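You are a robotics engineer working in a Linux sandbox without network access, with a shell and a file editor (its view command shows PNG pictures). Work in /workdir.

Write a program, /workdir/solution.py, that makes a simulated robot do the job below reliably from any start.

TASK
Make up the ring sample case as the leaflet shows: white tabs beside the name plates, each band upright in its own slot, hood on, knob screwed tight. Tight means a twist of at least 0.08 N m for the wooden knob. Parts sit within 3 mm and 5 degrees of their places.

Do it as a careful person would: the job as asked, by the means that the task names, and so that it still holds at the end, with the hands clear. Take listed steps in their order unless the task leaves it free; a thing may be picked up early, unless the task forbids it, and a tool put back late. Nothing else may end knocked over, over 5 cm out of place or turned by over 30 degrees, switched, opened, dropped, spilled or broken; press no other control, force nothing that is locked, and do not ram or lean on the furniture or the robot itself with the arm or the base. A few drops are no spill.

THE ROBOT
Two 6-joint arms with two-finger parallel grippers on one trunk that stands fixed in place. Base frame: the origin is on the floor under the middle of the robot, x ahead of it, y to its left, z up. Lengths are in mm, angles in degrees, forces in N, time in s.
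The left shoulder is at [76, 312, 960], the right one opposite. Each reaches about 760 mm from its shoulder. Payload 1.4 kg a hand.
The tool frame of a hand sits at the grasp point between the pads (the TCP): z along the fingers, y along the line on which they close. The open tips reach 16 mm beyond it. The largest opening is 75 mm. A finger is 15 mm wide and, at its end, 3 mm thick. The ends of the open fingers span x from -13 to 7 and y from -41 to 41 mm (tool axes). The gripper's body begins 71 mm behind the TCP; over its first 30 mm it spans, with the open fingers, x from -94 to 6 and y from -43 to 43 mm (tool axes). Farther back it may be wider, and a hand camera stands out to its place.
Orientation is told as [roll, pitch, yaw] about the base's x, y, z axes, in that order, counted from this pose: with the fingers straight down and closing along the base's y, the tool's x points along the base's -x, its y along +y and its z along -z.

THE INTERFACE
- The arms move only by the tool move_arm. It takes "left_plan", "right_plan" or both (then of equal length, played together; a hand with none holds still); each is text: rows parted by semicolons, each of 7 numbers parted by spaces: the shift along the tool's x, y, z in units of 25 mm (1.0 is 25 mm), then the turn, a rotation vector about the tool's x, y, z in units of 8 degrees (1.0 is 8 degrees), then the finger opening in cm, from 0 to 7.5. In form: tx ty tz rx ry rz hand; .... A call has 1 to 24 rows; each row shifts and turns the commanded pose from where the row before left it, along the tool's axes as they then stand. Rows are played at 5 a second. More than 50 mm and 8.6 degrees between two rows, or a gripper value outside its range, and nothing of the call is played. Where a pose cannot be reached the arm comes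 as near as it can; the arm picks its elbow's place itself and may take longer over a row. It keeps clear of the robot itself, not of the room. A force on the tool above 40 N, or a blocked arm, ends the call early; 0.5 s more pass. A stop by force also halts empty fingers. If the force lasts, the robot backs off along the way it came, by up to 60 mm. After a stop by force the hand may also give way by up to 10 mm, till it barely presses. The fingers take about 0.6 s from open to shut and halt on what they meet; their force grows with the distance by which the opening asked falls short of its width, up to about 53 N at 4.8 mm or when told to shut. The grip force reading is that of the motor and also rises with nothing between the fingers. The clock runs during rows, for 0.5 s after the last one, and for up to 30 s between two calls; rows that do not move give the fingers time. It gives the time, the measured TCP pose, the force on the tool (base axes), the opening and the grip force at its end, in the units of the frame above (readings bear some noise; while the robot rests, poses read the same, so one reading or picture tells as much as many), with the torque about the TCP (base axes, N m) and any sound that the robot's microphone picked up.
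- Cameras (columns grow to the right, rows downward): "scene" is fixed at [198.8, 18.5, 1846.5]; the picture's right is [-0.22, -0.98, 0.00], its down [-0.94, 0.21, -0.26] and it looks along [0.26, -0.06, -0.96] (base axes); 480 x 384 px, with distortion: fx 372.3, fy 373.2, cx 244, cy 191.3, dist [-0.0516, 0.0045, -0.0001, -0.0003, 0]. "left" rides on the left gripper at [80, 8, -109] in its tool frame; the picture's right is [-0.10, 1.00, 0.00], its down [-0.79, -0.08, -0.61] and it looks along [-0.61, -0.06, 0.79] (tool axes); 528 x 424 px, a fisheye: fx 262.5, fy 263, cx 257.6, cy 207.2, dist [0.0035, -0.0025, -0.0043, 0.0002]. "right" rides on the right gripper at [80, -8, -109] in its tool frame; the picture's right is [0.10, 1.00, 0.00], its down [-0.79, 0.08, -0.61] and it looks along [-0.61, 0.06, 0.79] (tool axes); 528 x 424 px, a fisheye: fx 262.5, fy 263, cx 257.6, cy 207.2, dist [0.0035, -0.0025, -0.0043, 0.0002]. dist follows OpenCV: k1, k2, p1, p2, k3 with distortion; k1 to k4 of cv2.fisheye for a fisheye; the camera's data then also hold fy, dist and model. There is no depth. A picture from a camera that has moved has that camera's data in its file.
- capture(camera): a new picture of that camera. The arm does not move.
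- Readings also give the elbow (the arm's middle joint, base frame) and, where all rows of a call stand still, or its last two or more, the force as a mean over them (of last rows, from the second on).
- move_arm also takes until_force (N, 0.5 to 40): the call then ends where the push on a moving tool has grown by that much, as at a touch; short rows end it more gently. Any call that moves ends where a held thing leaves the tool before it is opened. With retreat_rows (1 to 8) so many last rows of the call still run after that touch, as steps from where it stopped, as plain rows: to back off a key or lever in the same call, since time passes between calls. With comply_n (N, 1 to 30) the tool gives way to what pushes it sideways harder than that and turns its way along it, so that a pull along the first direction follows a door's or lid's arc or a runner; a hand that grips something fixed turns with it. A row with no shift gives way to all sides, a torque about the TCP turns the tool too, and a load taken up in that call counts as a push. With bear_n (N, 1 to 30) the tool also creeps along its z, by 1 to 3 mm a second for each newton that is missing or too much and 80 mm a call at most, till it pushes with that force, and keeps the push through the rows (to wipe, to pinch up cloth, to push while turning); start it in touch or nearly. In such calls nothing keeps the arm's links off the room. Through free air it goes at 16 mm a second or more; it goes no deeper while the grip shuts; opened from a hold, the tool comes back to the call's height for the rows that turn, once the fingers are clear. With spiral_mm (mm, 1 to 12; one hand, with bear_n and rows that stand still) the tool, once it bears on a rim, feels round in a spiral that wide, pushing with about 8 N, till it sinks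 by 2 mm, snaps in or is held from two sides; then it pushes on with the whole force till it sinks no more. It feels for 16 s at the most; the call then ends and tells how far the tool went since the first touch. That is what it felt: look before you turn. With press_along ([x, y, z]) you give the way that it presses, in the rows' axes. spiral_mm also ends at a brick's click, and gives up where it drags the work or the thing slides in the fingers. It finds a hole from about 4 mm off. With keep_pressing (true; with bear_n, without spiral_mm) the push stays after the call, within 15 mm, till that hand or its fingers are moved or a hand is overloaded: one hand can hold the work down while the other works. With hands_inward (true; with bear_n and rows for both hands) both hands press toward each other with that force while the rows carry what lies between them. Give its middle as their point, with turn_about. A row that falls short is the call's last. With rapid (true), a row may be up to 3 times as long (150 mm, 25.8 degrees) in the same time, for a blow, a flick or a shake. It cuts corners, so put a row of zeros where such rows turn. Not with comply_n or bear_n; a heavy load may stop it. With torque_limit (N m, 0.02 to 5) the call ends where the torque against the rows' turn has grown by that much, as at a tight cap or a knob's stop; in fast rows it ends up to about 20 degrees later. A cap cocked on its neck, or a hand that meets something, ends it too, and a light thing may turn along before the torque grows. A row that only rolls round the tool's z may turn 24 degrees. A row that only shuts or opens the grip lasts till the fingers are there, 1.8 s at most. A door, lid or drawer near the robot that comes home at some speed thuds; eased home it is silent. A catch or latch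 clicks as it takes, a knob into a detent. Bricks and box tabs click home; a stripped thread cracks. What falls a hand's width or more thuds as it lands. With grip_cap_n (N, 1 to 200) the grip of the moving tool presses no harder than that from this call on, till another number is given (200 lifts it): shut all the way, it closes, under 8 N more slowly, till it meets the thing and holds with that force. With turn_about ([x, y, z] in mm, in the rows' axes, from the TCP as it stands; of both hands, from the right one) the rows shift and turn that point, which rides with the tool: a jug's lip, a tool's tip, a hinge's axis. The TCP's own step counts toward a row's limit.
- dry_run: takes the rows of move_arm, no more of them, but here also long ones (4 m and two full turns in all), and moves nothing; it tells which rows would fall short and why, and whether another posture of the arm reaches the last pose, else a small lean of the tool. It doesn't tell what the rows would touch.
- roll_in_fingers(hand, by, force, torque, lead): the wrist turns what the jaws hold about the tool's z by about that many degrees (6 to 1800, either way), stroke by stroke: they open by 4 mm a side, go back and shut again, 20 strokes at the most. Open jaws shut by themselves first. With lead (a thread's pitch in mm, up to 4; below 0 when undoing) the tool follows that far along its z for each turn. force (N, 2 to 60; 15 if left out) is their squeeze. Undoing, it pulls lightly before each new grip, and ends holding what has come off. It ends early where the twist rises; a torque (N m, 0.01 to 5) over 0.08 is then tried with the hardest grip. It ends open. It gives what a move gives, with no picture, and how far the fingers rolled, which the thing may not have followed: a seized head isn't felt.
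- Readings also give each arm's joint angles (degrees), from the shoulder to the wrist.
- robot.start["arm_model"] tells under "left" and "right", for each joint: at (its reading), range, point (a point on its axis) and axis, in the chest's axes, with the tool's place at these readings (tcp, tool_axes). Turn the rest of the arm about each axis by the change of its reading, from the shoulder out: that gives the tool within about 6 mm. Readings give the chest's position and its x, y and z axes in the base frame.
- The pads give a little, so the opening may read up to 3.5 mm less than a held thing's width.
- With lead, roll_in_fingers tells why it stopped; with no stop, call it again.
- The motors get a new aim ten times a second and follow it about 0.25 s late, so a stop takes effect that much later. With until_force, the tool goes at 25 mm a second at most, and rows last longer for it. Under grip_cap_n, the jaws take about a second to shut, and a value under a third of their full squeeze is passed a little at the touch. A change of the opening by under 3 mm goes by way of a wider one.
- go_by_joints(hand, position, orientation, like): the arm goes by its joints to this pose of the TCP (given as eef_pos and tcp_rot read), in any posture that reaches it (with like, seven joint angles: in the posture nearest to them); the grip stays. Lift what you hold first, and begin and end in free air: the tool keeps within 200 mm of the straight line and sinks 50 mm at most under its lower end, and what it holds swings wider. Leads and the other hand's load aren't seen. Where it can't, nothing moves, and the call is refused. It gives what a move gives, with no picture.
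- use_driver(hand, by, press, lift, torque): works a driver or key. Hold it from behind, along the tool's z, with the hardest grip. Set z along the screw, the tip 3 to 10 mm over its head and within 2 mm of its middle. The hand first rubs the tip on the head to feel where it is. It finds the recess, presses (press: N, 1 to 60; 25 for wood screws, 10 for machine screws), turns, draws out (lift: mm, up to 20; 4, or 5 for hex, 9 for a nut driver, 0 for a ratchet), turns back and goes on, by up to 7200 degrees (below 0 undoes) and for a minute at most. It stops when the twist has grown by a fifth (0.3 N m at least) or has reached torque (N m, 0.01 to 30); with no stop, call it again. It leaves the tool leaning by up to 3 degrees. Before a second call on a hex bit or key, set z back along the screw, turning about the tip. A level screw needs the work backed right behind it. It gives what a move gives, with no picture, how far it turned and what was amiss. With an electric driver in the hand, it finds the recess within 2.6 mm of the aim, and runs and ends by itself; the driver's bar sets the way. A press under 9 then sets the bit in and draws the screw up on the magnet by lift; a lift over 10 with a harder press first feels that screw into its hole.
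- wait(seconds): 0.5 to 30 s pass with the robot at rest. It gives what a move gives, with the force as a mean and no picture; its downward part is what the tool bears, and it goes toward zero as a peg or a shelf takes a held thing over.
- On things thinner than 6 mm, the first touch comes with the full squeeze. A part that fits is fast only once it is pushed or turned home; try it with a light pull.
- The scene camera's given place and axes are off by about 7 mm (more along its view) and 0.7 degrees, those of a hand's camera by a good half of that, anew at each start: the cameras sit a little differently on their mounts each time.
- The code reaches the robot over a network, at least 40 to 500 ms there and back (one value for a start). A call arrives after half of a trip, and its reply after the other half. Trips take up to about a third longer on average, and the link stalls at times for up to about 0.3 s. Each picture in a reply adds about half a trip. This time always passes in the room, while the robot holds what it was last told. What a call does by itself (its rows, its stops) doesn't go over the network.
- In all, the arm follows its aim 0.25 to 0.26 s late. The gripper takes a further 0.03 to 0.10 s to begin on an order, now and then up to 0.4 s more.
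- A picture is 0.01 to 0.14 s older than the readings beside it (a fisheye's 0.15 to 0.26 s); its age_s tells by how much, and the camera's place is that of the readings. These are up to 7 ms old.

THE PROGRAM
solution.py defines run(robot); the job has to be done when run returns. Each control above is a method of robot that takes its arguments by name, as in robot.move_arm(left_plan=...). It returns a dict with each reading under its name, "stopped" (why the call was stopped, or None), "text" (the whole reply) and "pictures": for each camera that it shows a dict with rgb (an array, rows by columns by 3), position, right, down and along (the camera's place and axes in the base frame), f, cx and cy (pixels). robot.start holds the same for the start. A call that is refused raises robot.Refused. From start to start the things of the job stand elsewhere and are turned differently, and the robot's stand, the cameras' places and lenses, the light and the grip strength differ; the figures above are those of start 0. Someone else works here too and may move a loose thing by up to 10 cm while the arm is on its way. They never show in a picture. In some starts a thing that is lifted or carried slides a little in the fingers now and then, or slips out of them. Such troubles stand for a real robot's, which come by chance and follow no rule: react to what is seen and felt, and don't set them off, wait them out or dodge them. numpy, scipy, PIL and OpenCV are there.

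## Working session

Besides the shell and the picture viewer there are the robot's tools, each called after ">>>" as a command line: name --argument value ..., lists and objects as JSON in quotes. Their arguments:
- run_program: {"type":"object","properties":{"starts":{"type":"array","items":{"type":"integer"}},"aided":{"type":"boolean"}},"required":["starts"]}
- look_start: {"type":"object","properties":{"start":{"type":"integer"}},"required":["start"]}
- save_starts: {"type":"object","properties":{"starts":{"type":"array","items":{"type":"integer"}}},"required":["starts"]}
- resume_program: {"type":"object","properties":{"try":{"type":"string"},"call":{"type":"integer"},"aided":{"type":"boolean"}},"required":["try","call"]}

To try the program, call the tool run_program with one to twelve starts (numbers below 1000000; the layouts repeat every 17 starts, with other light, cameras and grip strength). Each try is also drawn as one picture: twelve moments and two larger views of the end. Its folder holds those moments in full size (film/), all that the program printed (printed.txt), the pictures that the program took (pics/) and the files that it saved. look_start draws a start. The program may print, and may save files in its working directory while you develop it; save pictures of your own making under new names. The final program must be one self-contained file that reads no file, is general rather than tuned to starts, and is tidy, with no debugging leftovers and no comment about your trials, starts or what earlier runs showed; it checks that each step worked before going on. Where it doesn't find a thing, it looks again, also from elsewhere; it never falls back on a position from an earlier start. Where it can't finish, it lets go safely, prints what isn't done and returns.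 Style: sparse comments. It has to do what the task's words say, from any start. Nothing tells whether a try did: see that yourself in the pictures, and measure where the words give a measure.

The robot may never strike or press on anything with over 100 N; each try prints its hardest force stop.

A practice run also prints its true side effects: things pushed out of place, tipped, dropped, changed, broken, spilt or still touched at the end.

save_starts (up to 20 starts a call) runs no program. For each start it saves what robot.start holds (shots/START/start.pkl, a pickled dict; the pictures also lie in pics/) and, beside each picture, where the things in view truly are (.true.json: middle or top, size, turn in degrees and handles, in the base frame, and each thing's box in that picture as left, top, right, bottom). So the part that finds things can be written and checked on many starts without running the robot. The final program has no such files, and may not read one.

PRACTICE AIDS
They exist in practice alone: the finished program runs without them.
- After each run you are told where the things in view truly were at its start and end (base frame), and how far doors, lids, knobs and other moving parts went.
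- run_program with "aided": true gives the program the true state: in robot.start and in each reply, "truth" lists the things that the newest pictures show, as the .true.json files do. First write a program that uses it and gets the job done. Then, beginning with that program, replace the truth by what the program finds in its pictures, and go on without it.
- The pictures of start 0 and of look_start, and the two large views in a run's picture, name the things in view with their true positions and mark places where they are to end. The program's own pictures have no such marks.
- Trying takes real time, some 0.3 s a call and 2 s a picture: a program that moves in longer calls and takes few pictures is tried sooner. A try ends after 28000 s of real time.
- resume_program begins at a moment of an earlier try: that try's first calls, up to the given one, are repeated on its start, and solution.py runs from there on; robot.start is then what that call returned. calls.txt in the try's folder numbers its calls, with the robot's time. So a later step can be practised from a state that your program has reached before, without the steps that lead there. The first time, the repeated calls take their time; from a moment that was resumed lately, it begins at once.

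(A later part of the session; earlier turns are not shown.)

```bash
cd /workdir; cat src/bench.py src/locate.py src/parts.py
```

```text
# ------------------------------------------------------------------- bench

AGREES = 0.27


class Part(Body):
    """A body with a seat in another one."""

    def __init__(self, name, shape, kind, holder, seat):
        super().__init__(holder.world, name, shape)
        self.kind, self.holder, self.seat = kind, holder, seat
        self.distrust = np.zeros(len(kind.grips))

    @property
    def goal(self):
        return self.holder.pose @ self.seat

    @staticmethod
    def play(rest, slide):
        """The uncertainty of a part that lies so in the hand: it slides and turns along the pads, hardly across."""
        along = 1 - rest[1, :3] ** 2
        return slide * np.append(0.15 + 0.85 * along, 2.5 - 2.2 * along)


class Store:
    """The rack or the strip, with the evidence on which part stands in which slot."""

    def __init__(self, body, parts, slots):
        self.body, self.parts, self.slots = body, parts, slots
        self.misfit, self.looks = np.zeros((len(parts), len(slots))), np.zeros(len(slots))

    def study(self, picture, camera):
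        metals = {part.shape.colour: tint(PALETTE[PAINT[part.shape.colour]]) for part in self.parts}
        stand = inv(camera) @ self.body.pose
        for j, slot in enumerate(self.slots):
            patches = [colours_on(picture, [(self.body.shape, stand)], part.shape, stand @ slot, part.shape.colour)
                       for part in self.parts]
            outline = picture.project(apply(stand @ slot, self.parts[0].shape.vertices))
            if min(map(len, patches)) < 20 or not picture.sees(outline).all():
                continue
            self.looks[j] += 1
            rgb = min(patches, key=len)
            hue = np.median(tint(rgb[rgb[:, 0] >= np.percentile(rgb[:, 0], 65)]), 0)
            for i, (part, rgb) in enumerate(zip(self.parts, patches)):
                metallic = np.clip(np.maximum((rgb[:, 0] - 55) / 30, (tint(rgb)[:, 0] - 0.01) / 0.1), 0, 1)
                self.misfit[i, j] += 20 * np.linalg.norm((hue - metals[part.shape.colour]) * [1, 3, 1])
                self.misfit[i, j] -= np.sum(metallic - 0.55) / max(map(len, patches))

    def assign(self):
        for part, j in zip(self.parts, optimize.linear_sum_assignment(self.misfit)[1]):
            if part.parent is self.body or not self.looks.any():
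                part.put(self.body, self.slots[j], [0.5, 0.5, 0.3, 1, 0, 1])

    def felt(self, part, width):
        """Take in the width that the fingers found where the part was thought to stand."""
        j = [slot is part.rest for slot in self.slots].index(True)
        self.misfit[:, j] += [3 * (abs(other.kind.widths[0] - width) > 1.25) for other in self.parts]
        self.assign()


class Bench:
    """What is known of the things on the table, and the looks that keep it up to date."""

    def __init__(self):
        self.world = world = World()
        self.case, self.rack, self.strip = Body(world, "base", CASE), Body(world, "rack", RACK), Body(world, "strip", STRIP)
        self.bars = {metal: Part(VELVET[metal] + " bar", bar_shape(VELVET[metal]), BAR_KIND, self.case, pose([POCKET_X, y, FLOOR]))
                     for metal, y in ROWS.items()}
        self.plates = [Part(metal + " gold plate", plate_shape(metal), PLATE_KIND, self.case, pose([PLATE_X, y, FLOOR]))
                       for metal, y in ROWS.items()]
        self.bands = [Part("%s %s gold band" % (size, metal), band_shape(metal, width), band_kind(width), self.bars[metal],
                           pose([BAND_SLOT[size], 0, 21], rz(90)))
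                      for metal in ("rose", "yellow", "white") for size, width in BAND_WIDTH.items()]
        self.hood = Part("hood", HOOD, HOOD_KIND, self.case, pose([0, 0, FLOOR]))
        self.knob = Part("knob", KNOB, KNOB_KIND, self.hood, pose([0, 0, COLLAR + THREAD]))
        self.large = [self.case, self.rack, *self.bars.values(), self.hood, self.strip, self.knob]
        self.bare = np.zeros(GROUND.shape[:2], bool)
        self.stores = [Store(self.strip, self.plates, [pose([x, 0, 6]) for x in STRIP_SLOTS]),
                       Store(self.rack, self.bands, [pose([x, y, 16]) for x, y in RACK_SLOTS])]

    @property
    def table(self):
        return ndimage.binary_opening(ndimage.binary_closing(self.bare), iterations=2)

    def relief(self):
        """A function that gives the height of the table and the known things under points."""
        grid = np.stack(np.meshgrid(*map(np.arange, GROUND[0, 0, :2], GROUND[-1, -1, :2]), TABLE + 20, indexing="ij"), -1)[:, :, 0]
        eye = pose([450, 0, 1e5])
        rays = (grid - eye[:3, 3]).reshape(-1, 3)
        rays /= np.linalg.norm(rays, axis=1, keepdims=True)
        heights = np.maximum(eye[2, 3] + cast(self.world.scene(eye), rays, False)[0] * rays[:, 2], TABLE).reshape(grid.shape[:2])
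        for store in self.stores:
            for slot in store.slots if store.body.known else []:
                T, shape = store.body.pose @ slot, store.parts[0].shape
                outline = np.int32(apply(T, corners(shape.lo, shape.hi)) - GROUND[0, 0] + 0.5)[:, [1, 0]]
                cv2.fillConvexPoly(heights, cv2.convexHull(outline.copy()), T[2, 3] + shape.lo[2])
        heights = np.float32(ndimage.minimum_filter(heights, 3))
        return lambda points: on_ground(heights, points, 1.0)

    def clue(self, arm, picture, part):
        return Clue(picture, arm.camera, self.world.scene(arm.camera, [part]), part.shape, 
                    ndimage.binary_erosion(ndimage.binary_fill_holes(self.table), iterations=2))

    def fit(self, arm, picture, bodies):
        """Fit the bodies, leaving out those that are not where they were thought to be; tells how each agrees."""
        verdict, bodies = {}, list(bodies)
        while bodies:
            saved = self.world.save()
            fits = self.world.fit(arm, picture, bodies)
            verdict.update(fits)
            worst = min(fits.values(), default=1)
            if worst >= AGREES:
                break
            self.world.restore(saved)
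            bodies = [body for body in bodies if fits.get(body, 1) > min(AGREES, worst + 0.05)]
        return verdict

    def look(self, arm, *focus):
        """Take a picture and update what it shows; gives the picture and the bodies that it confirms."""
        picture = arm.prepare(arm.capture())
        eye = arm.camera[:3, 3]
        centre, span = (eye + arm.pose[:3, 3]) / 2, 0.8 * (eye[2] - TABLE) + 30
        bodies = [body for body in self.large if body.known and body.parent in (None, self.case)
                  and np.linalg.norm((body.middle - centre)[:2]) < span + body.shape.radius]
        bodies = list(dict.fromkeys(bodies + [carrier for body in focus for carrier in body.carriers]))
        loose = [body for body in bodies if body.parent is None and body in self.large]
        for body in loose:
            body.loosen(planar(0.3, 0.15))
            if self.world.spread(arm, body) * np.linalg.norm(body.middle - eye) > 6:
                score, T = self.search(arm, picture, body, [body.pose @ pose(R=rz(turn)) for turn in (-8, -4, 0, 4, 8)], 70)
                if score > 0.3:
                    self.world.sighted(arm, body, T)
        verdict = self.fit(arm, picture, bodies)
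        for body in loose:
            if verdict.get(body, 1) < AGREES and self.seek(arm, picture, body, body.middle, 130):
                verdict = self.fit(arm, picture, bodies)
        return picture, {body: agreement for body, agreement in verdict.items() if agreement >= AGREES}

    def search(self, arm, picture, body, stances, span):
        others = self.world.scene(arm.camera, [rider for rider, _ in body.load])
        return search(picture, arm.camera, others, body.load, stances, span)

    def colours(self, arm, picture, body, colour):
        return colours_on(picture, self.world.scene(arm.camera), body.shape, inv(arm.camera) @ body.pose, colour)

    def shows_tab(self, arm, picture, bar):
        rgb = self.colours(arm, picture, bar, "tab")
        return np.sum(rgb.min(1) > 75) > 0.5 * len(rgb) + 5

    def seek(self, arm, picture, body, around, span):
        """Search the picture for a thing that stands on the table, and take it in if its edges fit there."""
        world = self.world
        tabbed = body in self.bars.values()
        lopsided = tabbed or body is self.case
        facing = heading(body.pose) if body.known else -90
        turns = [0] if body is self.knob else range(-90, 270 if lopsided else 90, 10)
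        score, T = self.search(arm, picture, body, [pose([*around[:2], TABLE], rz(facing + turn)) for turn in turns], span)
        if score < 0.22:
            return False
        before, trials = world.save(), []
        for stance in (T, T @ pose(R=rz(180)))[:1 + lopsided]:
            body.put(None, stance, planar(60, 30))
            world.sighted(arm, body, stance)
            fits = world.fit(arm, picture, [rider for rider, _ in body.load if rider in self.large])
            agreement = np.mean(list(fits.values())) if body in fits else 0
            trials.append((agreement * (not tabbed or self.shows_tab(arm, picture, body)), world.save()))
            world.restore(before)
        agreement, after = max(trials, key=first)
        self.last = score, [float(round(t[0], 2)) for t in trials], T[:2, 3]
        if agreement < 0.35 or score + agreement < 0.8:
            return False
        world.restore(after)
        return True

    def scan(self, arm):
        """Look from high up for the things not yet found, and note where the table is bare."""
        picture, _ = self.look(arm)
        for body in self.large:
            if not body.known:
                self.seek(arm, picture, body, arm.pose[:3, 3] + [80, 0, 0], 380)
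        P = apply(inv(arm.camera), GROUND)
        distance, pixels = np.linalg.norm(P, axis=2), picture.project(P)
        rgb, seen = picture.sample(pixels), picture.sees(pixels) & (distance < 640)
        covered = np.isfinite(cast(self.world.scene(arm.camera), (P / distance[..., None]).reshape(-1, 3), False)[0])
        self.bare |= seen & ((likeness(rgb, PALETTE[0]) > 0.4) | covered.reshape(seen.shape))


# ------------------------------------------------------------ fallen parts

GROUND_STEP = 8.0
GROUND = np.stack(np.meshgrid(np.arange(120, 960, GROUND_STEP), np.arange(-640, 640, GROUND_STEP), TABLE, indexing="ij"), -1)[:, :, 0]


def on_ground(values, points, step=GROUND_STEP):
    """What a map of the table holds under the points."""
    return ndimage.map_coordinates(np.float32(values), np.moveaxis((points - GROUND[0, 0])[..., :2] / step, -1, 0), order=1, mode="nearest")


def hues(rgb):
    """Colours as tint and brightness, weighted so that shade counts little."""
    return np.float32(tint(rgb) + 0.025 * np.log(rgb.sum(-1, keepdims=True) + 20))


@cache
def surface(shape):
    """Points spread over a shape's visible surface, with their area vectors and colour indices."""
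    rng, rows = np.random.default_rng(0), []
    for solid in shape.solids:
        if solid.colour == "glass":
            rows += [(point, 10 * UP, PAINT["brass"]) for point in solid.edges(None)[0] if point[2] == solid.hi[2]]
            continue
        hull = ConvexHull(solid.vertices)
        a, b, c = np.moveaxis(hull.points[hull.simplices], 1, 0)
        patch = shape.radius / 4.5 if shape.radius < 25 else 0.5 * min(shape.radius, 60)
        k = np.searchsorted(np.cumsum(np.linalg.norm(np.cross(b - a, c - a), axis=1)) / 2, np.arange(0, hull.area - 1, patch))
        points = np.einsum("ni,nij->nj", rng.dirichlet([1, 1, 1], len(k)), hull.points[hull.simplices[k]])
        normals = hull.equations[k, :3]
        paints = np.where(normals[:, 2] > 0.99, solid.cast(1e4 * UP, (points - 1e4 * UP) / 1e4 + 1e-12)[1], PAINT[solid.colour])
        keep = (paints != PAINT["hollow"]) & (np.hypot(points[:, 0], points[:, 2]) >= shape.bore)
        rows += zip(points[keep], patch * normals[keep], paints[keep])
        if shape.bore:
            wall = np.abs(normals[:, 1]) < 0.9
            rows += zip(points[wall] * [0.85, 1, 0.85], -0.8 * patch * normals[wall] * [1, 0, 1], paints[wall])
    return [np.array(column) for column in zip(*rows)]


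def resemblance(seen, colour, paint, valid, wanted):
    """How far each pixel departs from its expected colour toward a wanted one, from 0 to 1."""
    expected = hues(cv2.GaussianBlur(np.float32(colour).reshape(seen.shape), (0, 0), 1.3))
    odd = seen - expected
    for k in np.unique(paint[valid]):
        odd[paint == k] -= np.clip(np.median(odd[(paint == k) & valid], 0), -0.03, 0.03)
    odd -= cv2.resize(ndimage.median_filter((odd * valid[..., None])[::8, ::8], (13, 13, 1)), paint.shape[::-1])
    leeway = np.linalg.norm(cv2.morphologyEx(expected, cv2.MORPH_GRADIENT, np.ones((3, 3))), axis=2)
    toward = hues(wanted) - expected
    contrast = np.linalg.norm(toward, axis=2) + 1e-3
    lead = np.sum(odd * toward, 2) / contrast
    aside = np.sqrt(np.maximum(np.sum(odd ** 2, 2) - lead ** 2, 0))
    return valid * np.clip((lead - 0.4 * aside - 0.3 * leeway - 0.12 * contrast) / (0.5 * contrast + 0.005), 0, 1)


class Clue:
    """Where a picture looks like a missing part rather than like what is known to be there."""

    def __init__(self, picture, camera, scene, shape, bare):
        self.picture, self.camera, self.shape = picture, camera, shape
        size = picture.usable.shape
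        rays = picture.rays(np.indices(size)[::-1].reshape(2, -1).T)
        depth, paint, colour = cast(scene, rays, through_glass=False)
        self.rays = rays @ camera[:3, :3].T
        depth = np.minimum(depth, (camera[2, 3] - TABLE) / np.maximum(-self.rays[:, 2], 0.1))
        self.points = camera[:3, 3] + depth[:, None] * self.rays
        paint, usable = paint.reshape(size), picture.usable > 0
        over_table = on_ground(bare, self.points).reshape(size) > 0.5
        foreign = ndimage.binary_opening(usable & (paint == 0) & (likeness(cv2.blur(picture.rgb, (3, 3)), PALETTE[0]) < 0.4), iterations=3)
        foreign = ndimage.binary_propagation(foreign & ~over_table & (shape.radius < 40), mask=foreign)
        valid = usable & over_table & (self.rays[:, 2] < -0.5).reshape(size)
        valid &= ~ndimage.binary_dilation(foreign | np.isin(paint % VEILED, SHINY), iterations=2)
        seen, self.paints = hues(cv2.GaussianBlur(picture.rgb, (0, 0), 0.8)), np.unique(surface(shape)[2])
        grounds = [colour, PALETTE[paint % VEILED + VEILED]][:1 + (shape.colour == "glass")]
        maps = [np.min([resemblance(seen, ground, paint, valid, PALETTE[k]) for ground in grounds], 0)
                * np.clip(6 * picture.rgb.sum(2) / PALETTE[k].sum() - 1, 0, 1) for k in self.paints]
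        self.maps = np.float32(np.dstack(maps + [valid, depth.reshape(size)]))

    def dismiss(self, points):
        for point in points:
            self.maps[(np.linalg.norm((self.points - point)[:, :2], axis=1) < 25).reshape(self.maps.shape[:2]), 0] = 0

    def around(self, poses):
        """For each pose, the area in mm2 that looks like the part in its whole neighbourhood."""
        line = np.linspace(-1.6, 1.6, 13) * min(self.shape.radius, 25)
        cells = np.stack(np.meshgrid(line, line, 0), -1).reshape(-1, 3) + carried(poses, self.shape.middle[None])
        like = self.picture.sample(self.picture.project(apply(inv(self.camera), cells)), cv2.blur(self.maps[..., 0], (7, 7)))
        return like.sum(1) * (line[1] - line[0]) ** 2

    def support(self, poses, blur=0.3):
        """For each pose, the area in mm2 that speaks for it, and the area that would if it showed clearly."""
        points, areas, paints = surface(self.shape)
        P = carried(inv(self.camera) @ poses, points)
        distance = np.linalg.norm(P, axis=-1)
        maps = cv2.GaussianBlur(cv2.dilate(self.maps, None, iterations=int(0.9 * blur)), (0, 0), blur)
        maps = self.picture.sample(self.picture.project(P), maps)
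        sight = -P / distance[..., None] @ (self.camera[:3, :3].T @ poses[:, :3, :3])
        facing = np.maximum(np.sum(areas * sight, -1), 0) * (distance < maps[..., -1] + 2)
        if self.shape.bore:
            chord = -2 * np.sum((points * sight)[..., ::2], -1) / np.sum(sight[..., ::2] ** 2, -1)
            facing *= (chord < 2) | (np.abs(points[:, 1] + chord * sight[..., 1]) > self.shape.hi[1])
        like = maps[:, np.arange(len(paints)), np.searchsorted(self.paints, paints)]
        telling = np.clip(2 * poses[:, 2, :3] @ areas.T / np.linalg.norm(areas, axis=1), 0.6, 1)
        found = np.sum(facing * like, 1)
        return found, np.sum(facing * maps[..., -2] * telling, 1) + 0.7 * np.maximum(self.around(poses) - 1.2 * found, 0)


def best_pose(clues, relief, last, span, seat):
    """Search around a part's last pose; gives the best one, how clearly the part shows there and whether that is its seat."""
    rng, shape, count = np.random.default_rng(0), clues[0].shape, 3000
    centre = apply(last, shape.middle)
    points, areas, _ = surface(shape)
    feet = np.vstack([points[::4], shape.vertices[::1 + len(shape.vertices) // 60], shape.vertices[:8]])

    def jitter(poses, shift, turn):
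        n = len(poses)
        scale = rng.uniform(0.2, 1, (n, 1))
        turns = rng.normal(0, turn, (n, 3)) * scale * np.where((rng.random(n) < 0.25) | askew(poses), 1, UP[:, None]).T
        moved = poses.copy()
        moved[:, :3, :3] = Rotation.from_rotvec(turns, degrees=True).as_matrix() @ poses[:, :3, :3]
        moved[:, :3, 3] += rng.normal(0, shift, (n, 3)) * scale + (poses - moved)[:, :3, :3] @ shape.middle
        return moved

    def gaps(poses):
        """The least height above what lies below: of the whole part, and of its worst supported half."""
        P = carried(poses, feet)
        height = P[..., 2] - relief(P)
        ways = np.dstack([poses[:, :2, :3], -poses[:, :2, :3]])
        along = (P - carried(poses, shape.middle[None]))[..., :2] @ (ways / (np.linalg.norm(ways, axis=1, keepdims=True) + 0.01))
        return height.min(1), np.max(np.min(height[..., None] + 3 * np.maximum(-along, 0), 1), 1)

    def askew(poses):
        return np.max(np.abs(poses[:, 2, :3]), axis=1) < 0.99999

    def merit(poses, blur, sure=False):
        (found, sought), (least, afloat) = np.mean([clue.support(poses, blur) for clue in clues], 0), gaps(poses)
        doubt = (np.maximum(afloat, 0) + np.maximum(-least, 0)) / (9 + shape.radius / 5) / (1 + blur) + askew(poses) / shape.radius
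        return found * np.exp(-doubt * (not sure) - np.sum((poses[:, :2, 3] - centre[:2]) ** 2, 1) / 220 ** 2) - 0.25 * sought

    if shape.radius > 40:
        stances = [pose(R=rz(heading(last) + turn)) for turn in rng.normal(0, 3000 / shape.radius, 200)]
    else:
        stances = [pose(R=rz(turn) @ R) for turn in range(0, 360, 10) for R in (rx(0), rx(0), rx(90), rx(50), rx(180))]
    poses = np.array(stances)[rng.integers(len(stances), size=count)]
    weights = np.hstack([clue.maps[..., 0].ravel() ** 2 * (np.linalg.norm((clue.points - centre)[:, :2], axis=1) < span) for clue in clues])
    which, pixel = np.divmod(rng.choice(len(weights), count, p=(weights + 1e-12) / np.sum(weights + 1e-12)), len(clues[0].rays))
    spots, rays = np.array([(clues[i].points[k], clues[i].rays[k]) for i, k in zip(which, pixel)]).transpose(1, 0, 2)
    anchors = points[np.argmax(rng.random((count, len(points))) * (poses[:, 2, :3] @ areas.T > 0.1), axis=1)]
    poses[:, :3, 3] = spots - np.einsum("nij,nj->ni", poses[:, :3, :3], anchors)
    poses[:, :3, 3] -= rays / rays[:, 2:] * (gaps(poses)[0] + rng.choice([0, 0, 9], count))[:, None]
    for stage in range(14):
        fine = 0.87 ** stage
        poses = poses[np.argsort(-merit(poses, 3 * fine ** 1.3))]
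        poses = np.vstack([poses[askew(poses) == kind][:int(80 * fine ** 1.5)] for kind in (False, True)])
        poses = np.vstack([poses, jitter(poses[rng.integers(len(poses), size=500)], 4 * fine, 100 * fine / shape.radius ** 0.5)])
    seated = np.array([shifted(seat, shift) for shift in rng.uniform(-1.2, 1.2, (80, 3))])
    k = np.argmax(np.append(merit(poses, 0.3), merit(seated, 0.3, True) * (1 + 3.5 / shape.radius)))
    best = np.vstack([poses, seated])[k]
    found, sought = np.mean([clue.support(best[None]) for clue in clues], 0)[:, 0]
    return best, found / (sought + 0.02 * np.linalg.norm(areas, axis=1).sum()), k >= len(poses)


def right_way_up(clues, T):
    """A plate is nearly square; its name is written along the top edge of both faces."""
    variants = [T @ about(np.array([0, 0, 14]), ry(turn)) for turn in range(0, 360, 90)]

    def ink(T):
        total = 0.025 * T[2, 2]
        for clue in clues:
            eye = apply(inv(T), clue.camera[:3, 3]) - [0, 0, 14]
            face = np.stack(np.meshgrid(np.arange(-11, 11.1, 0.5), 2 * np.sign(eye[1]), np.arange(3, 25.1, 0.5)), -1)[0]
            light = np.log(clue.picture.sample(clue.picture.project(apply(inv(clue.camera) @ T, face))).sum(2) + 20)
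            dark = cv2.morphologyEx(cv2.blur(light, (2, 2)), cv2.MORPH_BLACKHAT, np.ones((15, 15)))
            total += dark[10:-10, -10:-2].mean() * (abs(eye[1]) > 0.6 * np.linalg.norm(eye)) / len(clues)
        return total

    return max(variants, key=ink)


# ------------------------------------------------------------------- parts
# A part's frame has z up as the part stands in the case, and y across its thin side.
# The case's x runs from the plate slots along the pockets.

ROWS = {"white": 47.5, "yellow": 0.0, "rose": -47.5}
VELVET = {"white": "green", "yellow": "red", "rose": "blue"}
BAND_WIDTH = {"wide": 8.0, "medium": 5.5, "narrow": 3.0}
BAND_SLOT = {"wide": 40.0, "medium": 0.0, "narrow": -40.0}
POCKET_X, PLATE_X, FLOOR, DECK, COLLAR, THREAD = 19.3, -65.55, 12.0, 20.0, 48.5, 6.0
RACK_SLOTS = [(x, y) for x in (-58, 0, 58) for y in (-42, 0, 42)]
STRIP_SLOTS = (-48, 0, 48)

CASE = Shape(Block((-90, -75, FLOOR), (90, 75, DECK), "deck",
                   [(POCKET_X - 61.2, POCKET_X + 61.2, y - 16, y + 16, FLOOR, "walnut", "deck") for y in ROWS.values()]
                   + [(PLATE_X - 15.7, PLATE_X + 15.7, y - 2.6, y + 2.6, FLOOR, "slot", "slot") for y in ROWS.values()]),
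             Block((-100, -86, 0), (100, 86, FLOOR), "walnut"))
RACK = Shape(Block((-82, -56, 0), (82, 56, 14), "rack"))
STRIP = Shape(Block((-72, -16, 0), (72, 16, 14), "strip"))
HOOD = Shape(Block((-93, -78, 0), (93, 78, 45.3), "glass"), Round([(10, 46.5), (10, COLLAR)], "brass"),
             Round([(3, COLLAR), (3, 57)], "brass"))
KNOB = Shape(Round([(8, 8), (13, 11.5), (13, 21.3), (12.2, 23), (10.3, 24)], "knob"), Round([(7.8, 0), (7.8, 8)], "knob"))


def bar_shape(colour):
    slots = [(BAND_SLOT[size] - width / 2 - 0.5, BAND_SLOT[size] + width / 2 + 0.5, -11.2, 11.2, 10, "hollow", "hollow")
             for size, width in BAND_WIDTH.items()]
    return Shape(Block((-60, -15, 0), (60, 15, 20), colour, [(-58.3, -47.8, -11.3, 11.3, 19.99, "tab", "tab")] + slots))


def plate_shape(metal):
    return Shape(Block((-15, -2, 0), (15, 2, 28), metal))


def band_shape(metal, width):
    return Shape(Round([(9.8, -width / 2), (10.5, -width / 5), (10.5, width / 5), (9.8, width / 2)], metal, rx(90)), bore=8.6)


Grip = namedtuple("Grip", "tool width margin cost edgewise")


class Kind:
    """How one kind of part is handled.

    twins: the turns that leave the part as it is; rim: how deep it enters its seat; lean: the tilt that it
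    bears on the way in; force: the squeeze.
    """

    def __init__(self, grips, twins, rim, lean, force):
        self.grips, self.twins = grips, np.array([pose(R=R) for R in twins])
        self.tools, self.widths, _, self.costs, self.edgewise = (np.array(column) for column in zip(*grips))
        self.rim, self.lean, self.force = rim, lean, force


def grips(point, beyond, width, frames, pitches, cost=0.0):
    """Grips whose tips pass the point by about `beyond`, closing along the y of one of the frames."""
    return [Grip(pose(point, frame @ ry(pitch) @ DOWN) @ pose([-0.5, 0, beyond - short - TIP]), width, 24, cost + short, False)
            for frame in frames for pitch in pitches for short in (0, 2, 4)]


def edgewise_grips(point, width, pitches, cost):
    """Grips from edge to edge with a corner of the fingertips; they also take a part that lies flat."""
    return [Grip(pose(point, rz(90) @ ry(pitch) @ DOWN) @ pose(corner), width, 20, cost, True)
            for corner in ([3.2, 0, -14.2], [-5.2, 0, -11]) for pitch in pitches]


def shallow_grips(point, depth, width, margin, frames, cost):
    """Grips whose tips dip by `depth` below the point, with the part that dips centred on it."""
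    outline = np.vstack([np.linspace(a, b, 30) for a, b in zip(FINGER_OUTLINE[:4], FINGER_OUTLINE[1:])]) * [1, 0, 1]
    result = []
    for pitch in range(-50, 41, 5):
        x, _, z = ry(pitch) @ DOWN @ outline.T
        dipped = x[z < z.min() + depth]
        tool = pose([-(dipped.min() + dipped.max()) / 2, 0, -z.min() - depth], ry(pitch) @ DOWN)
        result += [Grip(pose(point, frame) @ tool, width, margin, cost, False) for frame in frames]
    return result


ACROSS, LENGTHWISE = (rz(0), rz(180)), (rz(90), rz(270))
BAR_KIND = Kind([grip for x in (-40, -20, 0, 20, 40) for grip in grips([x, 0, 10], 0, 30, ACROSS, range(-50, 41, 5), x * x / 150)]
                + shallow_grips([52.25, 0, 20], 6.5, 15.5, 5.5, LENGTHWISE, 120), [rz(0)], 8, 4, 25)
PLATE_KIND = Kind(grips([0, 0, 14], 1, 4, [rz(0)], range(-50, 41, 5)) + edgewise_grips([0, 0, 15], 30, range(-180, 180, 10), 20),
                  ACROSS, 8, 10, 20)
HOOD_KIND = Kind(grips([0, 0, COLLAR], -0.7, 6, [rz(a) for a in range(0, 360, 15)], range(-40, 21, 5)), ACROSS, 8, 2, 200)
KNOB_KIND = Kind(grips([0, 0, 16.5], 8, 26, [rz(0)], range(-180, 180, 5)), [rz(a) for a in range(0, 360, 10)], 2.5, 2, 14)


def band_kind(width):
    return Kind(grips([0, 0, 0], 0.5, width, [rz(0)], [0]) + edgewise_grips([0, 0, 0], 21, range(-90, 90, 10), 90),
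                [frame @ ry(a) for frame in ACROSS for a in range(0, 360, 6)], 9.5, 13, 15)
```

```bash
cd /workdir; cat src/world.py src/find.py; cat dev/spy.py dev/x_drop.py dev/dr.py dev/p1.py dev/rp.py dev/st.py
```

```text
# ------------------------------------------------------------- world model

def adjoint(T):
    """Turns a small twist in the frame T into one in the base frame."""
    R = T[:3, :3]
    return np.block([[R, np.radians(np.cross(T[:3, 3], R.T).T)], [np.zeros((3, 3)), R]])


def planar(shift, turn):
    return np.array([shift, shift, 0, 0, 0, turn], float)


class Body:
    """A thing whose pose is estimated relative to what carries it: the table, another body or a hand."""

    def __init__(self, world, name, shape):
        self.world, self.name, self.shape = world, name, shape
        self.block = world.add(np.zeros(6))
        self.parent = self.rest = self.last = None
        world.bodies.append(self)

    def put(self, parent, rest, sigma):
        self.parent, self.rest = parent, rest
        self.world.fade(self.block, 0, sigma)

    def forget(self):
        self.last = self.pose if self.known else self.last
        self.parent = self.rest = None

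    def loosen(self, sigma):
        self.world.P[self.block, self.block] += np.diag(np.square(sigma))

    @property
    def known(self):
        return self.rest is not None and (self.parent is None or self.parent.known)

    @property
    def carriers(self):
        """The body itself and the bodies under it, down to the one on the table."""
        return [self] + (self.parent.carriers if isinstance(self.parent, Body) else [])

    @property
    def load(self):
        """The body itself and all that it carries, each with its pose in the body's frame."""
        return [(self, np.eye(4))] + [(rider, other.local @ T) for other in self.world.bodies if other.parent is self
                                      for rider, T in other.load]

    @property
    def local(self):
        return self.rest @ twist(self.world.x[self.block])

    @property
    def pose(self):
        return self.parent.pose @ self.local if self.parent else self.local

    @property
    def middle(self):
        return apply(self.pose, self.shape.middle)

    def sensitivity(self):
        S = self.parent.sensitivity() if self.parent else np.zeros((6, len(self.world.x)))
        S[:, self.block] = adjoint(self.pose)
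        return S


class World:
    """A Kalman filter over the arms' calibration and the poses of all things, fed by edges in pictures."""

    def __init__(self):
        self.x, self.P = np.zeros(0), np.zeros((0, 0))
        self.bodies = []

    def add(self, sigma):
        block = slice(len(self.x), len(self.x) + len(sigma))
        self.x, self.P = np.pad(self.x, (0, len(sigma))), np.pad(self.P, (0, len(sigma)))
        self.fade(block, 0, sigma)
        return block

    def fade(self, block, keep, sigma):
        self.x[block] *= keep
        self.P.T[:, block] *= keep
        self.P[:, block] *= keep
        self.P[block, block] += np.diag((1 - np.square(keep)) * np.square(sigma))

    def scene(self, camera, without=()):
        return [(body.shape, inv(camera) @ body.pose) for body in self.bodies if body.known and body not in without]

    def _solve(self, prior, H, g):
        P = np.linalg.solve(np.eye(len(prior)) + self.P @ H, self.P)
        self.x = prior + P @ (g + H @ (self.x - prior))
        return (P + P.T) / 2

    def _offset(self, arm, body):
        """The gradient of the body's twist in the camera's frame."""
        return adjoint(inv(arm.camera)) @ (body.sensitivity() - arm.sensitivity())

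    def spread(self, arm, body):
        """The angle, in radians, by which the body's outline may be off as the camera sees it."""
        G, middle = self._offset(arm, body), apply(inv(arm.camera), body.middle)
        swing = np.cross(middle, G[:3].T + np.radians(np.cross(G[3:].T, middle))).T / (middle @ middle)
        G = np.vstack([swing, np.radians(G[3:]) * 0.7 * body.shape.radius / np.linalg.norm(middle)])
        return np.sqrt(np.linalg.eigvalsh(G @ self.P @ G.T)[-1])

    def sighted(self, arm, body, T):
        """Take in that the body appears at T; false if the uncertainty is too small to explain that."""
        point = apply(T, body.shape.middle)
        ray, S = point - arm.camera[:3, 3], body.sensitivity() - arm.sensitivity()
        shift = S[:3] + np.radians(np.cross(S[3:].T, point)).T
        G = np.vstack([shift[:2] - np.outer(ray[:2] / ray[2], shift[2]), S[5]])
        miss = np.append((point - body.middle)[:2], rotvec(T[:3, :3] @ body.pose[:3, :3].T)[2])
        weight = np.linalg.inv(G @ self.P @ G.T + np.diag([16, 16, 25]))
        if miss @ weight @ miss > 14:
            return False
        gain = self.P @ G.T @ weight
        self.x, self.P = self.x + gain @ miss, self.P - gain @ G @ self.P
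        return True

    def tie(self, arm, body):
        """Let a body that was placed by an arm's pictures share that arm's errors."""
        A = np.eye(len(self.x))
        A[body.block] += np.linalg.solve(adjoint(body.pose), arm.sensitivity())
        self.P = A @ self.P @ A.T

    def save(self):
        return self.x.copy(), self.P.copy(), [(body.parent, body.rest) for body in self.bodies]

    def restore(self, saved):
        self.x, self.P = saved[0].copy(), saved[1].copy()
        for body, place in zip(self.bodies, saved[2]):
            body.parent, body.rest = place

    def fit(self, arm, picture, bodies):
        """Bring the bodies' edges onto the picture's; tells for each how well it fits, if enough of it shows."""
        prior = self.x.copy()
        widest = {body: np.clip(2.5 * picture.focal[0] * self.spread(arm, body) + 3, 5, 22) for body in bodies}
        for share in (1, 0.55, 0.3, 0) if max(widest.values()) > 10 else (1, 0.5, 0):
            camera = arm.camera
            scene = self.scene(camera)
            reach = {body: max(3, round(share * widest[body])) for body in bodies}
            matches = {body: [Matches(picture, solid, inv(camera) @ body.pose, scene, reach[body])
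                              for solid in body.shape.solids] for body in bodies}
            offsets = {body: self._offset(arm, body) for body in bodies}
            for tightness in (0.8, 0.55, 0.4, 0.3):
                H, g, camera = np.zeros_like(self.P), np.zeros_like(self.x), arm.camera
                for body in bodies:
                    T, G, scale = inv(camera) @ body.pose, offsets[body], tightness * reach[body]
                    for match in matches[body]:
                        miss, weight, P, J = match.residuals(T, scale)
                        J = np.hstack([J, np.radians(np.cross(P, J))])
                        weighted = J.T * weight / (match.variance * max(1, scale))
                        H += G.T @ (weighted @ J) @ G
                        g += G.T @ (weighted @ miss)
                covariance = self._solve(prior, H, g)
        self.P = covariance
        return {body: self._agreement(matches[body], inv(arm.camera) @ body.pose) for body in bodies
                if sum(len(match.points) for match in matches[body]) > 5 + 0.3 * body.shape.radius}

    @staticmethod
    def _agreement(matches, T):
        """The share of edge points that found their edge, along the direction in which it is least."""
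        found, sought = 1.2 * np.eye(2), 2 * np.eye(2)
        for match in matches:
            _, weight, _, J = match.residuals(T, 1.5)
            J = J[:, :2] / np.linalg.norm(J[:, :2], axis=1, keepdims=True)
            found += J.T * weight @ J
            sought += J.T * match.trust @ J
        return np.linalg.eigvals(np.linalg.solve(sought, found)).real.min()


# ---------------------------------------------------------- finding things

def likeness(rgb, standard):
    """How much colours look like the standard ones, from 0 to 1."""
    hue = tint(standard)
    strength = np.linalg.norm(hue, axis=-1)
    off = tint(rgb) - hue
    along = np.sum(off * hue, -1) / strength
    across = np.sum(off ** 2, -1) - along ** 2
    light = np.log((rgb.sum(-1) + 20) / (standard.sum(-1) + 20)) + 0.25
    distance = (along / (0.01 + 0.3 * strength)) ** 2 + across / (0.009 + 0.11 * strength) ** 2 + (light / 0.65) ** 2
    return 1 / (1 + distance ** 2)


def search(picture, camera, scene, load, stances, span):
    """The best match, as (score, pose), of a body and its load in one of the stances moved level by up to `span` mm."""
    shape = load[0][0].shape
    step = np.clip(shape.radius / 20, 1.5, 4.0)
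    half, play = int(shape.radius / step + 7), int(4 + shape.radius / 7)
    count = int(span / step) + half + 2 * play
    x, y = np.meshgrid(*[step * np.arange(-count, count + 1)] * 2, indexing="ij")
    cells = apply(stances[0], shape.middle) + np.stack([x, y, 0 * x], -1)
    rays = apply(inv(camera), cells)
    rays /= np.linalg.norm(rays, axis=2, keepdims=True)
    pixels = picture.project(rays)
    rgb, seen = picture.sample(pixels, cv2.GaussianBlur(picture.rgb, (0, 0), 0.9)), picture.sees(pixels)
    known = cast(scene, rays.reshape(-1, 3), through_glass=False)[1].reshape(x.shape)
    explained = likeness(rgb, PALETTE[known])

    @cache
    def evidence(paint):
        like = likeness(rgb, PALETTE[paint]) * (known == 0) if paint else explained
        return np.float32((1.7 * like - 0.7) * seen)

    def pattern(T, i, j):
        window = rays[i - half:i + half + 1, j - half:j + half + 1].reshape(-1, 3)
        return cast([(body.shape, inv(camera) @ T @ local) for body, local in load], window, False)[1].reshape(2 * half + 1, -1)

    def match(T, i, j):
        T = shifted(T, (cells[i, j] - apply(T, shape.middle)) * [1, 1, 0])
        paint = pattern(T, i, j)
        away = ndimage.distance_transform_cdt(paint == 0)
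        border = ndimage.maximum_filter(paint, 2) != ndimage.minimum_filter(paint, 2)
        paint[(away == 1) | (away > 3) | np.isin(paint % VEILED, SHINY + [PAINT["hollow"]]) | border & (len(load) > 1)] = -1
        score, total, reach = 0, 0, half + play
        for k, cover in zip(*np.unique(paint[paint >= 0], return_counts=True)):
            around = evidence(k)[i - reach:i + reach + 1, j - reach:j + reach + 1]
            score = score + cv2.matchTemplate(around, np.float32(paint == k), cv2.TM_CCORR) * cover ** -0.65
            total += cover ** 0.35
        di, dj = np.array(np.unravel_index(score.argmax(), score.shape)) - play
        return score.max() / total, shifted(T, [step * di, step * dj, 0]), i + di, j + dj

    cover = np.bincount(pattern(stances[0], count, count).ravel())[1:]
    own = np.max([evidence(k + 1) for k in np.flatnonzero(cover > 0.2 * cover.max())], 0) - 0.5 * ~seen
    size = np.sqrt(np.prod(np.sort(shape.hi - shape.lo)[1:])) / step / 3
    blobs = ndimage.gaussian_filter(own, size) - 0.7 * ndimage.gaussian_filter(own, 2.2 * size)
    blobs[np.hypot(x, y) > span] = -np.inf
    tops = np.argwhere(np.isfinite(blobs) & (blobs == ndimage.maximum_filter(blobs, 8)))
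    tops = tops[np.argsort(-blobs[tuple(tops.T)])[:3]]
    found = sorted((match(T, i, j) for i, j in tops for T in stances), key=first)[-3:]
    return max((match(*place) for _, *place in found), key=first)[:2]


def colours_on(picture, scene, shape, T, colour):
    """The picture's colours where a shape, posed in the camera's frame, should show the given one."""
    pixels = picture.project(apply(T, shape.vertices))
    lo, hi = np.clip(pixels.min(0), 0, None), np.clip(pixels.max(0), 0, [picture.width, picture.height])
    grid = np.stack(np.meshgrid(*(np.arange(a, b) for a, b in zip(lo, hi))), -1).reshape(-1, 2)
    grid = grid[picture.sees(grid)]
    rays = picture.rays(grid)
    distance, paint, _ = cast([(shape, T)], rays)
    k = np.flatnonzero(paint == PAINT[colour])
    return picture.sample(grid[k[cast(scene, rays[k])[0] > distance[k] - 0.5]])

# ---- dev instrumentation
import pickle, contextlib, time, sys, types, traceback
np.set_printoptions(precision=1, suppress=True, linewidth=200)
def _overlay(W,a,p,bodies,sc=2):
    im=np.clip(cv2.resize(p.rgb,None,fx=sc,fy=sc,interpolation=cv2.INTER_CUBIC),0,255);cam=a.camera;S=W.scene(cam)
    for b in bodies:
        if not b.known: continue
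        for so in b.shape.solids:
            T=inv(cam)@b.pose;m=Matches(p,so,T,S,3);r,w,P,J=m.residuals(T,1.2)
            for x,ww in zip(p.project(P),w/m.trust): cv2.circle(im,(int((x[0]+.5)*sc),int((x[1]+.5)*sc)),1,(0,255,255) if ww>.3 else (255,0,0),-1)
    return im
class _Spy:
    def __init__(s,r): s.r=r;s.start=r.start;s.n=RESUME[1] if RESUME else 0;s.Refused=r.Refused
    def __getattr__(s,k):
        def f(**kw):
            o=getattr(s.r,k)(**kw);s.n+=1
            ex=[l[:150] for l in o['text'].split('\n') if not l.startswith(('left_','right_','chest','time','head pan','left joints','right joints'))]
            if k!='capture' and ex: print('   #',s.n,k,ex)
            return o
        return f
_S={}
def _short(b): return ''.join(w[0] for w in b.name.split()[:-1] if w!='gold')+b.name.split()[-1]
def _wrap(cls,name,post=None,pre=None):
    f=getattr(cls,name)
    def g(s,*a,**k):
        c=pre(s,*a,**k) if pre else None
        r=f(s,*a,**k)
        if post: post(s,r,c,*a,**k)
        return r
    setattr(cls,name,g)
def _fit(s,r,c,*a): _S['v']=r
def _rel(b,tag):
    if hasattr(b,'seat') and b.known and b.holder.known:
        m=min((np.append(D[:3,3],rotvec(D[:3,:3])) for D in inv(b.holder.pose@b.seat)@b.pose@b.kind.twins),key=np.linalg.norm)
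        if np.linalg.norm(m[:3])<30: print('     '+tag,m)
def _prelook(s,arm,*focus):
    _S.pop('v',0);W=s.world
    A={k:v for k,v in arm.__dict__.items() if k in ('side','mount','gain','q','lag','gap','aim','opening')}
    pickle.dump(dict(arm=A,x=W.x,P=W.P.astype(np.float32),bare=s.bare,bodies=[(getattr(b.parent,'name',getattr(b.parent,'side',None)),b.rest) for b in W.bodies],held=arm.held and arm.held.name,focus=[b.name for b in focus]),open('l%04d.pkl'%(_S['r'].n+1),'wb'))
    return arm.pose
def _look(s,r,c,arm,*focus):
    v=_S.get('v',{});n=_S['r'].n
    print(' look',n,arm.side[0],'corr',difference(arm.pose,c)[:3],' '.join('%s:%.2f'%(_short(b),x) for b,x in v.items()),*(['held',s.world.x[arm.held.block],'gap',arm.gap] if arm.held else []))
    if focus: _rel(focus[-1],'rel')
    cv2.imwrite('o%04d.jpg'%n,_overlay(s.world,arm,r[0],set(v)|set(focus))[:,:,::-1].astype(np.uint8),[1,80])
def _ck(job,part,tag="====="):
    for o in [job]+job.arms: o.robot=None
    pickle.dump(job,open('ck%d.pkl'%_S['r'].n,'wb'))
    for o in [job]+job.arms: o.robot=_S['r']
    print(tag,part.name,'call',_S['r'].n,'t %.0f'%job.arms[0].reply['time'],'cpu %.0f'%time.process_time())
_wrap(Bench,'fit',_fit)
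_wrap(Bench,'look',_look,_prelook)
_wrap(Arm,'glide',lambda s,r,c,*a,**k:s.held and 'push' in k and _rel(s.held,'enc1'),lambda s,*a,**k:s.held and k.get('push')==1.5 and _rel(s.held,'enc0'))
_wrap(Job,'tighten',None,lambda s:_ck(s,s.bench.case))
_wrap(Bench,'seek',lambda s,r,c,arm,p,b,*a,**k:s.last and print('   seek',b.name,r,'%.2f'%s.last[0],*s.last[1:]),lambda s,*a,**k:setattr(s,'last',None))
_wrap(Arm,'settle',lambda s,r,c,T,*a,**k:(_S['r'].n-c[0]>3 or not r) and print('   settle',r,_S['r'].n-c[0],c[1],'->',difference(s.within_reach(T),s.pose)),lambda s,T,*a,**k:(_S['r'].n,difference(s.within_reach(T),s.pose)))
_wrap(Arm,'fingers',lambda s,r,c,o,**k:o==0 and print('   grip',s.gap,s.reply[s.side+'_finger_force'],'q',s.q))
_wrap(Job,'install',None,_ck)
_wrap(Job,'stroke',lambda s,r,c,arm,*a:print('   stroke %.0f'%r,arm.reply[arm.side+'_moment']))
_wrap(Job,'twist_felt',lambda s,r,c,arm:print('   felt %.3f'%r))
_wrap(Store,'assign',lambda s,r,c:s.looks.any() and print('   assign',[(_short(p),*map(int,p.rest[:2,3])) for p in s.parts if p.parent is s.body]))
def _pickup(s,r,c):
    arm,g,direct=r;T=s.part.pose@g.tool
    print('  plan',arm.side,'w',g.width,'direct' if direct else 'DETOUR','at',s.part.middle,'rpy',to_rpy(T[:3,:3]),'lean %.1f'%arm.solve(T)[1],'room %.1f'%s.room.clearance(T,g.width+8),'cpu %.0f'%(time.process_time()-c))
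_wrap(Route,'pickup',_pickup,lambda s:time.process_time())
_wrap(Route,'stop',lambda s,r,c,arm:print('  stop',r[:3,3],'up',r[2,:3],'rpy',to_rpy((r@inv(s.part.local))[:3,:3])))
_bp=best_pose
def best_pose(clues,*a):
    r=_bp(clues,*a);print('   pose',len(clues),apply(r[0],clues[0].shape.middle),'up',r[0][2,:3],'clarity %.2f'%r[1],'SEAT'*int(r[2]));return r
_wrap(Job,'recover',None,lambda s,p:_ck(s,p,'  -- recover'))
_wrap(Job,'inspect',None,lambda s:print('===== inspect'))
_run=run
def run(robot):
    m=sys.modules[World.__module__]=types.ModuleType('m');m.__dict__.update(globals())
    _S['r']=r=_Spy(robot)
    with contextlib.redirect_stdout(open('out.txt','w',buffering=1)):
        try:
            if RESUME:
                job=pickle.load(open('/workdir/runs/%s/ck%d.pkl'%RESUME,'rb'))
                for o in [job]+job.arms: o.robot=r
                job.work();job.withdraw()
            else: _run(r)
        except Exception: print(traceback.format_exc())
        print('END',r.n,'cpu %.0f'%time.process_time())

# ---- practice harness: opens the fingers mid-carry
_D={'due':None,'rng':None,'count':{}}
def _chance(part):
    return DROP.get(part.name.split()[-1],0)*(_D['count'].get(part.name,0)<1)
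def _hold(s,r,c,arm,part,*a):
    if _D['rng'] is None: _D['rng']=np.random.default_rng(int(abs(sum(s.robot.start['left_eef_pos']))*1000)+_S['r'].n)
    _D['due']=int(_D['rng'].integers(7,42)) if _D['rng'].random()<_chance(part) else None;_D['arm']=arm
_wrap(Job,'hold',_hold)
def _move_arm(s,**kw):
    f=_Spy.__getattr__(s,'move_arm');arm=_D.get('arm');key=arm and arm.side+'_plan'
    if _D['due'] is None or key not in kw or not arm.held: return f(**kw)
    rows=[r.split() for r in kw[key].split(';')];k=_D['due']
    if k>=len(rows): _D['due']-=len(rows);return f(**kw)
    _D['due']=None;_D['count'][arm.held.name]=1
    rows=(rows+[['0']*7]*3)[:k+3]
    for r in rows[k:]: r[6]='%.2f'%((arm.gap+9)/10)
    f(**{key:';'.join(' '.join(r) for r in rows)})
    print('  INJECTED DROP of',arm.held.name)
    o=f(**{key:'0 0 0 0 0 0 0;0 0 0 0 0 0 0'});o['stopped']='the held thing left the tool';return o
_Spy.move_arm=_move_arm
from rp import *
from data import sheet
@cache
def drops(prefix='021'):
    out=[]
    for f in sorted(glob.glob('/workdir/runs/%s_*/drops.pkl'%prefix)):
        run=f.split('/')[3]
        for d in pickle.load(open(f,'rb')):
            t=[x for ts in d['truth'] for x in ts if x['name'].replace(' name','').replace(' velvet','').endswith(d['name'])]
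            d['t']=t[-1] if t else None;d['run']=run;out.append(d)
    return out
def tname(x): return x['name'].replace(' name','').replace(' velvet','').replace('clear ','').replace('wooden ','').replace('case ','').replace('black drying ','').replace('slotted ','')
def true_pose(b,T,t):
    c=np.array(t['centre'],float);A=[(np.array(T[x.name]['centre']),x) for x in (b.case,b.rack,b.strip) if x.name in T and x.known]
    if A:
        ct,x=min(A,key=lambda v:np.linalg.norm(v[0]-c)-v[1].shape.radius);dy=(heading(x.pose)-T[x.name]['yaw']+90)%180-90
        c[:2]=(x.middle+rz(dy)@(c-ct))[:2]
    P=b.N[tname(t)];tilt=t['tilt']-90 if 'band' in t['name'] else t['tilt']
    R=rz(t['yaw'])@rx(tilt);return pose(c-R@P.shape.middle,R)
def dstate(d,v):
    b,a=state(d['run'],d['ns'][v]);T={tname(x):x for e in drops() if e['run']==d['run'] and e['ns'][0]<=d['ns'][0] for ts in e['truth'] for x in ts}
    for n,t in T.items():
        x=b.N.get(n)
        if x and n!=d['name'] and isinstance(x,Part) and (not x.known or np.linalg.norm(x.middle-apply(true_pose(b,T,t),x.shape.middle))>6): x.put(None,true_pose(b,T,t),[.1]*6)
    return b,a,T
from s4 import *
def tn(p): return p.name.replace('gold plate','gold name plate')
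for s in map(int,sys.argv[1:]):
    b,A,L=replay(s);b.world.x*=0
    for x in b.large:
        if NM[x.name] in L: t=L[NM[x.name]];x.put(None,pose([*t['centre'][:2],740],rz(t['yaw'])),planar(1,1))
    for p in b.plates+b.bands:
        if tn(p) in L: p.put(None,tpose(L[tn(p)]),planar(1,1))
    o=[];tm=0
    for p in [*b.bars.values(),*b.plates,*b.bands,b.hood,b.knob]:
        if p.known:
            t=time.time();m=plan_move(b,list(A.values()),p);tm=max(tm,time.time()-t)
            o.append('%s%.0f%s%s'%(m.arm.side[0],m.cost,'X' if m.width!=p.kind.widths[0] else '','S' if m.stop is not None else ''))
        else: o.append('?')
        p.put(p.holder,p.seat,planar(1,1))
    print('   ',' '.join(o),'t %.1f'%tm)
from lib import *
import glob,json,time,sys
np.set_printoptions(precision=1, suppress=True, linewidth=200)
def rawpic(run,n):
    d='/workdir/runs/'+run
    caps=[int(l.split()[0]) for l in open(d+'/calls.txt') if l.split()[-1]=='capture']
    fs=sorted([f for f in glob.glob(d+'/pics/*.png')],key=lambda f:int(os.path.basename(f).split('_')[0]))
    f=fs[len(fs)-len(caps)+caps.index(n)] if len(fs)>=len(caps)-caps.index(n) else None
    j=json.load(open(f[:-4]+'.json'));j['rgb']=cv2.imread(f)[:,:,::-1].copy();return j
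def old(run,n):
    l=pickle.load(open('/workdir/runs/%s/l%04d.pkl'%(run,n),'rb'))
    p=Picture(rawpic(run,n));p.gap=l['gap'];mask_gripper(p,l['mount']);p.rgb=p.rgb*l['gain'].astype(np.float32)
    return l,p
class Stub:
    known=True;held=None
    def __init__(s,W,l,p):
        s.world=W;s.mount=l['mount'];s.T=l['camera']@inv(s.mount);s.b=W.add([2,2,2,.6,.6,.6]);s.p=p;s.gap=l['gap']
    pose=property(lambda s:s.T@twist(s.world.x[s.b]))
    camera=property(lambda s:s.pose@s.mount)
    def sensitivity(s):
        S=np.zeros((6,len(s.world.x)));S[:,s.b]=adjoint(s.pose);return S
    def capture(s): return s.p
    def prepare(s,p): return p
def oldstate(run,n):
    l,p=old(run,n);b=Bench();a=Stub(b.world,l,p)
    for x in b.world.bodies:
        if x.name not in l['poses']: continue
        T=l['poses'][x.name]
        if x.name==l['held']: x.put(a,inv(a.pose)@T,[1,.3,1,1,1,1]);a.held=x
        elif isinstance(x,Part) and x.holder.known and np.linalg.norm((x.holder.pose@x.seat-T)[:3,3])<8: x.put(x.holder,inv(x.holder.pose)@T,[.2]*6)
        else: x.put(None,T,planar(1,.5))
    return b,a,p
def overlay(W,a,p,bodies,sc=2):
    im=np.clip(cv2.resize(p.rgb,None,fx=sc,fy=sc,interpolation=cv2.INTER_CUBIC),0,255);cam=a.camera;S=W.scene(cam)
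    for b in bodies:
        for so in b.shape.solids:
            T=inv(cam)@b.pose;m=Matches(p,so,T,S,3);r,w,P,J=m.residuals(T,1.2)
            for x,ww in zip(p.project(P),w/m.trust): cv2.circle(im,(int((x[0]+.5)*sc),int((x[1]+.5)*sc)),1,(0,255,255) if ww>.3 else (255,0,0),-1)
    return im
class Replay(Arm):
    def read(s,r): s.q=np.zeros(6)
class _R: start=None
def state(run,n):
    l=pickle.load(open('/workdir/runs/%s/l%04d.pkl'%(run,n),'rb'));b=Bench();W=b.world
    A={h:Replay(_R,W,h) for h in SHOULDER};a=A[l['arm']['side']];a.__dict__.update(l['arm']);N={x.name:x for x in W.bodies}
    W.x,W.P,b.bare=l['x'].copy(),l['P'].astype(float),l['bare']
    for x,(p,r) in zip(W.bodies,l['bodies']): x.parent,x.rest={**N,**A}.get(p),r
    a.held=N.get(l['held']);b.N=N;b.focus=[N[k] for k in l['focus']];b.arms=list(A.values());b.l=l
    def cap(): p=Picture(rawpic(run,n));p.gap=a.gap;return p
    a.capture=cap;return b,a
def looks(run): return sorted(int(f[-8:-4]) for f in glob.glob('/workdir/runs/%s/l*.pkl'%run))
import sys,re,glob
for f in sorted(glob.glob('/workdir/runs/%s*/out.txt'%sys.argv[1])):
    print(f.split('/')[3])
    for sec in open(f).read().split('=====')[1:]:
        L=sec.split('\n');rels=[re.sub(r'\s+',' ',l.split('rel')[1]) for l,n in zip(L,L[1:]+['']) if ' rel ' in l and ' rel ' not in n]
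        if len(sys.argv)>2 and not re.search(sys.argv[2],L[0]): continue
        print('  %-14s'%L[0].split(' call')[0].replace(' gold','')[:14],*rels[-2:],'spiral' if 'sank' in sec or 'spiral' in sec else '','F'*sec.count('settle False'))
```

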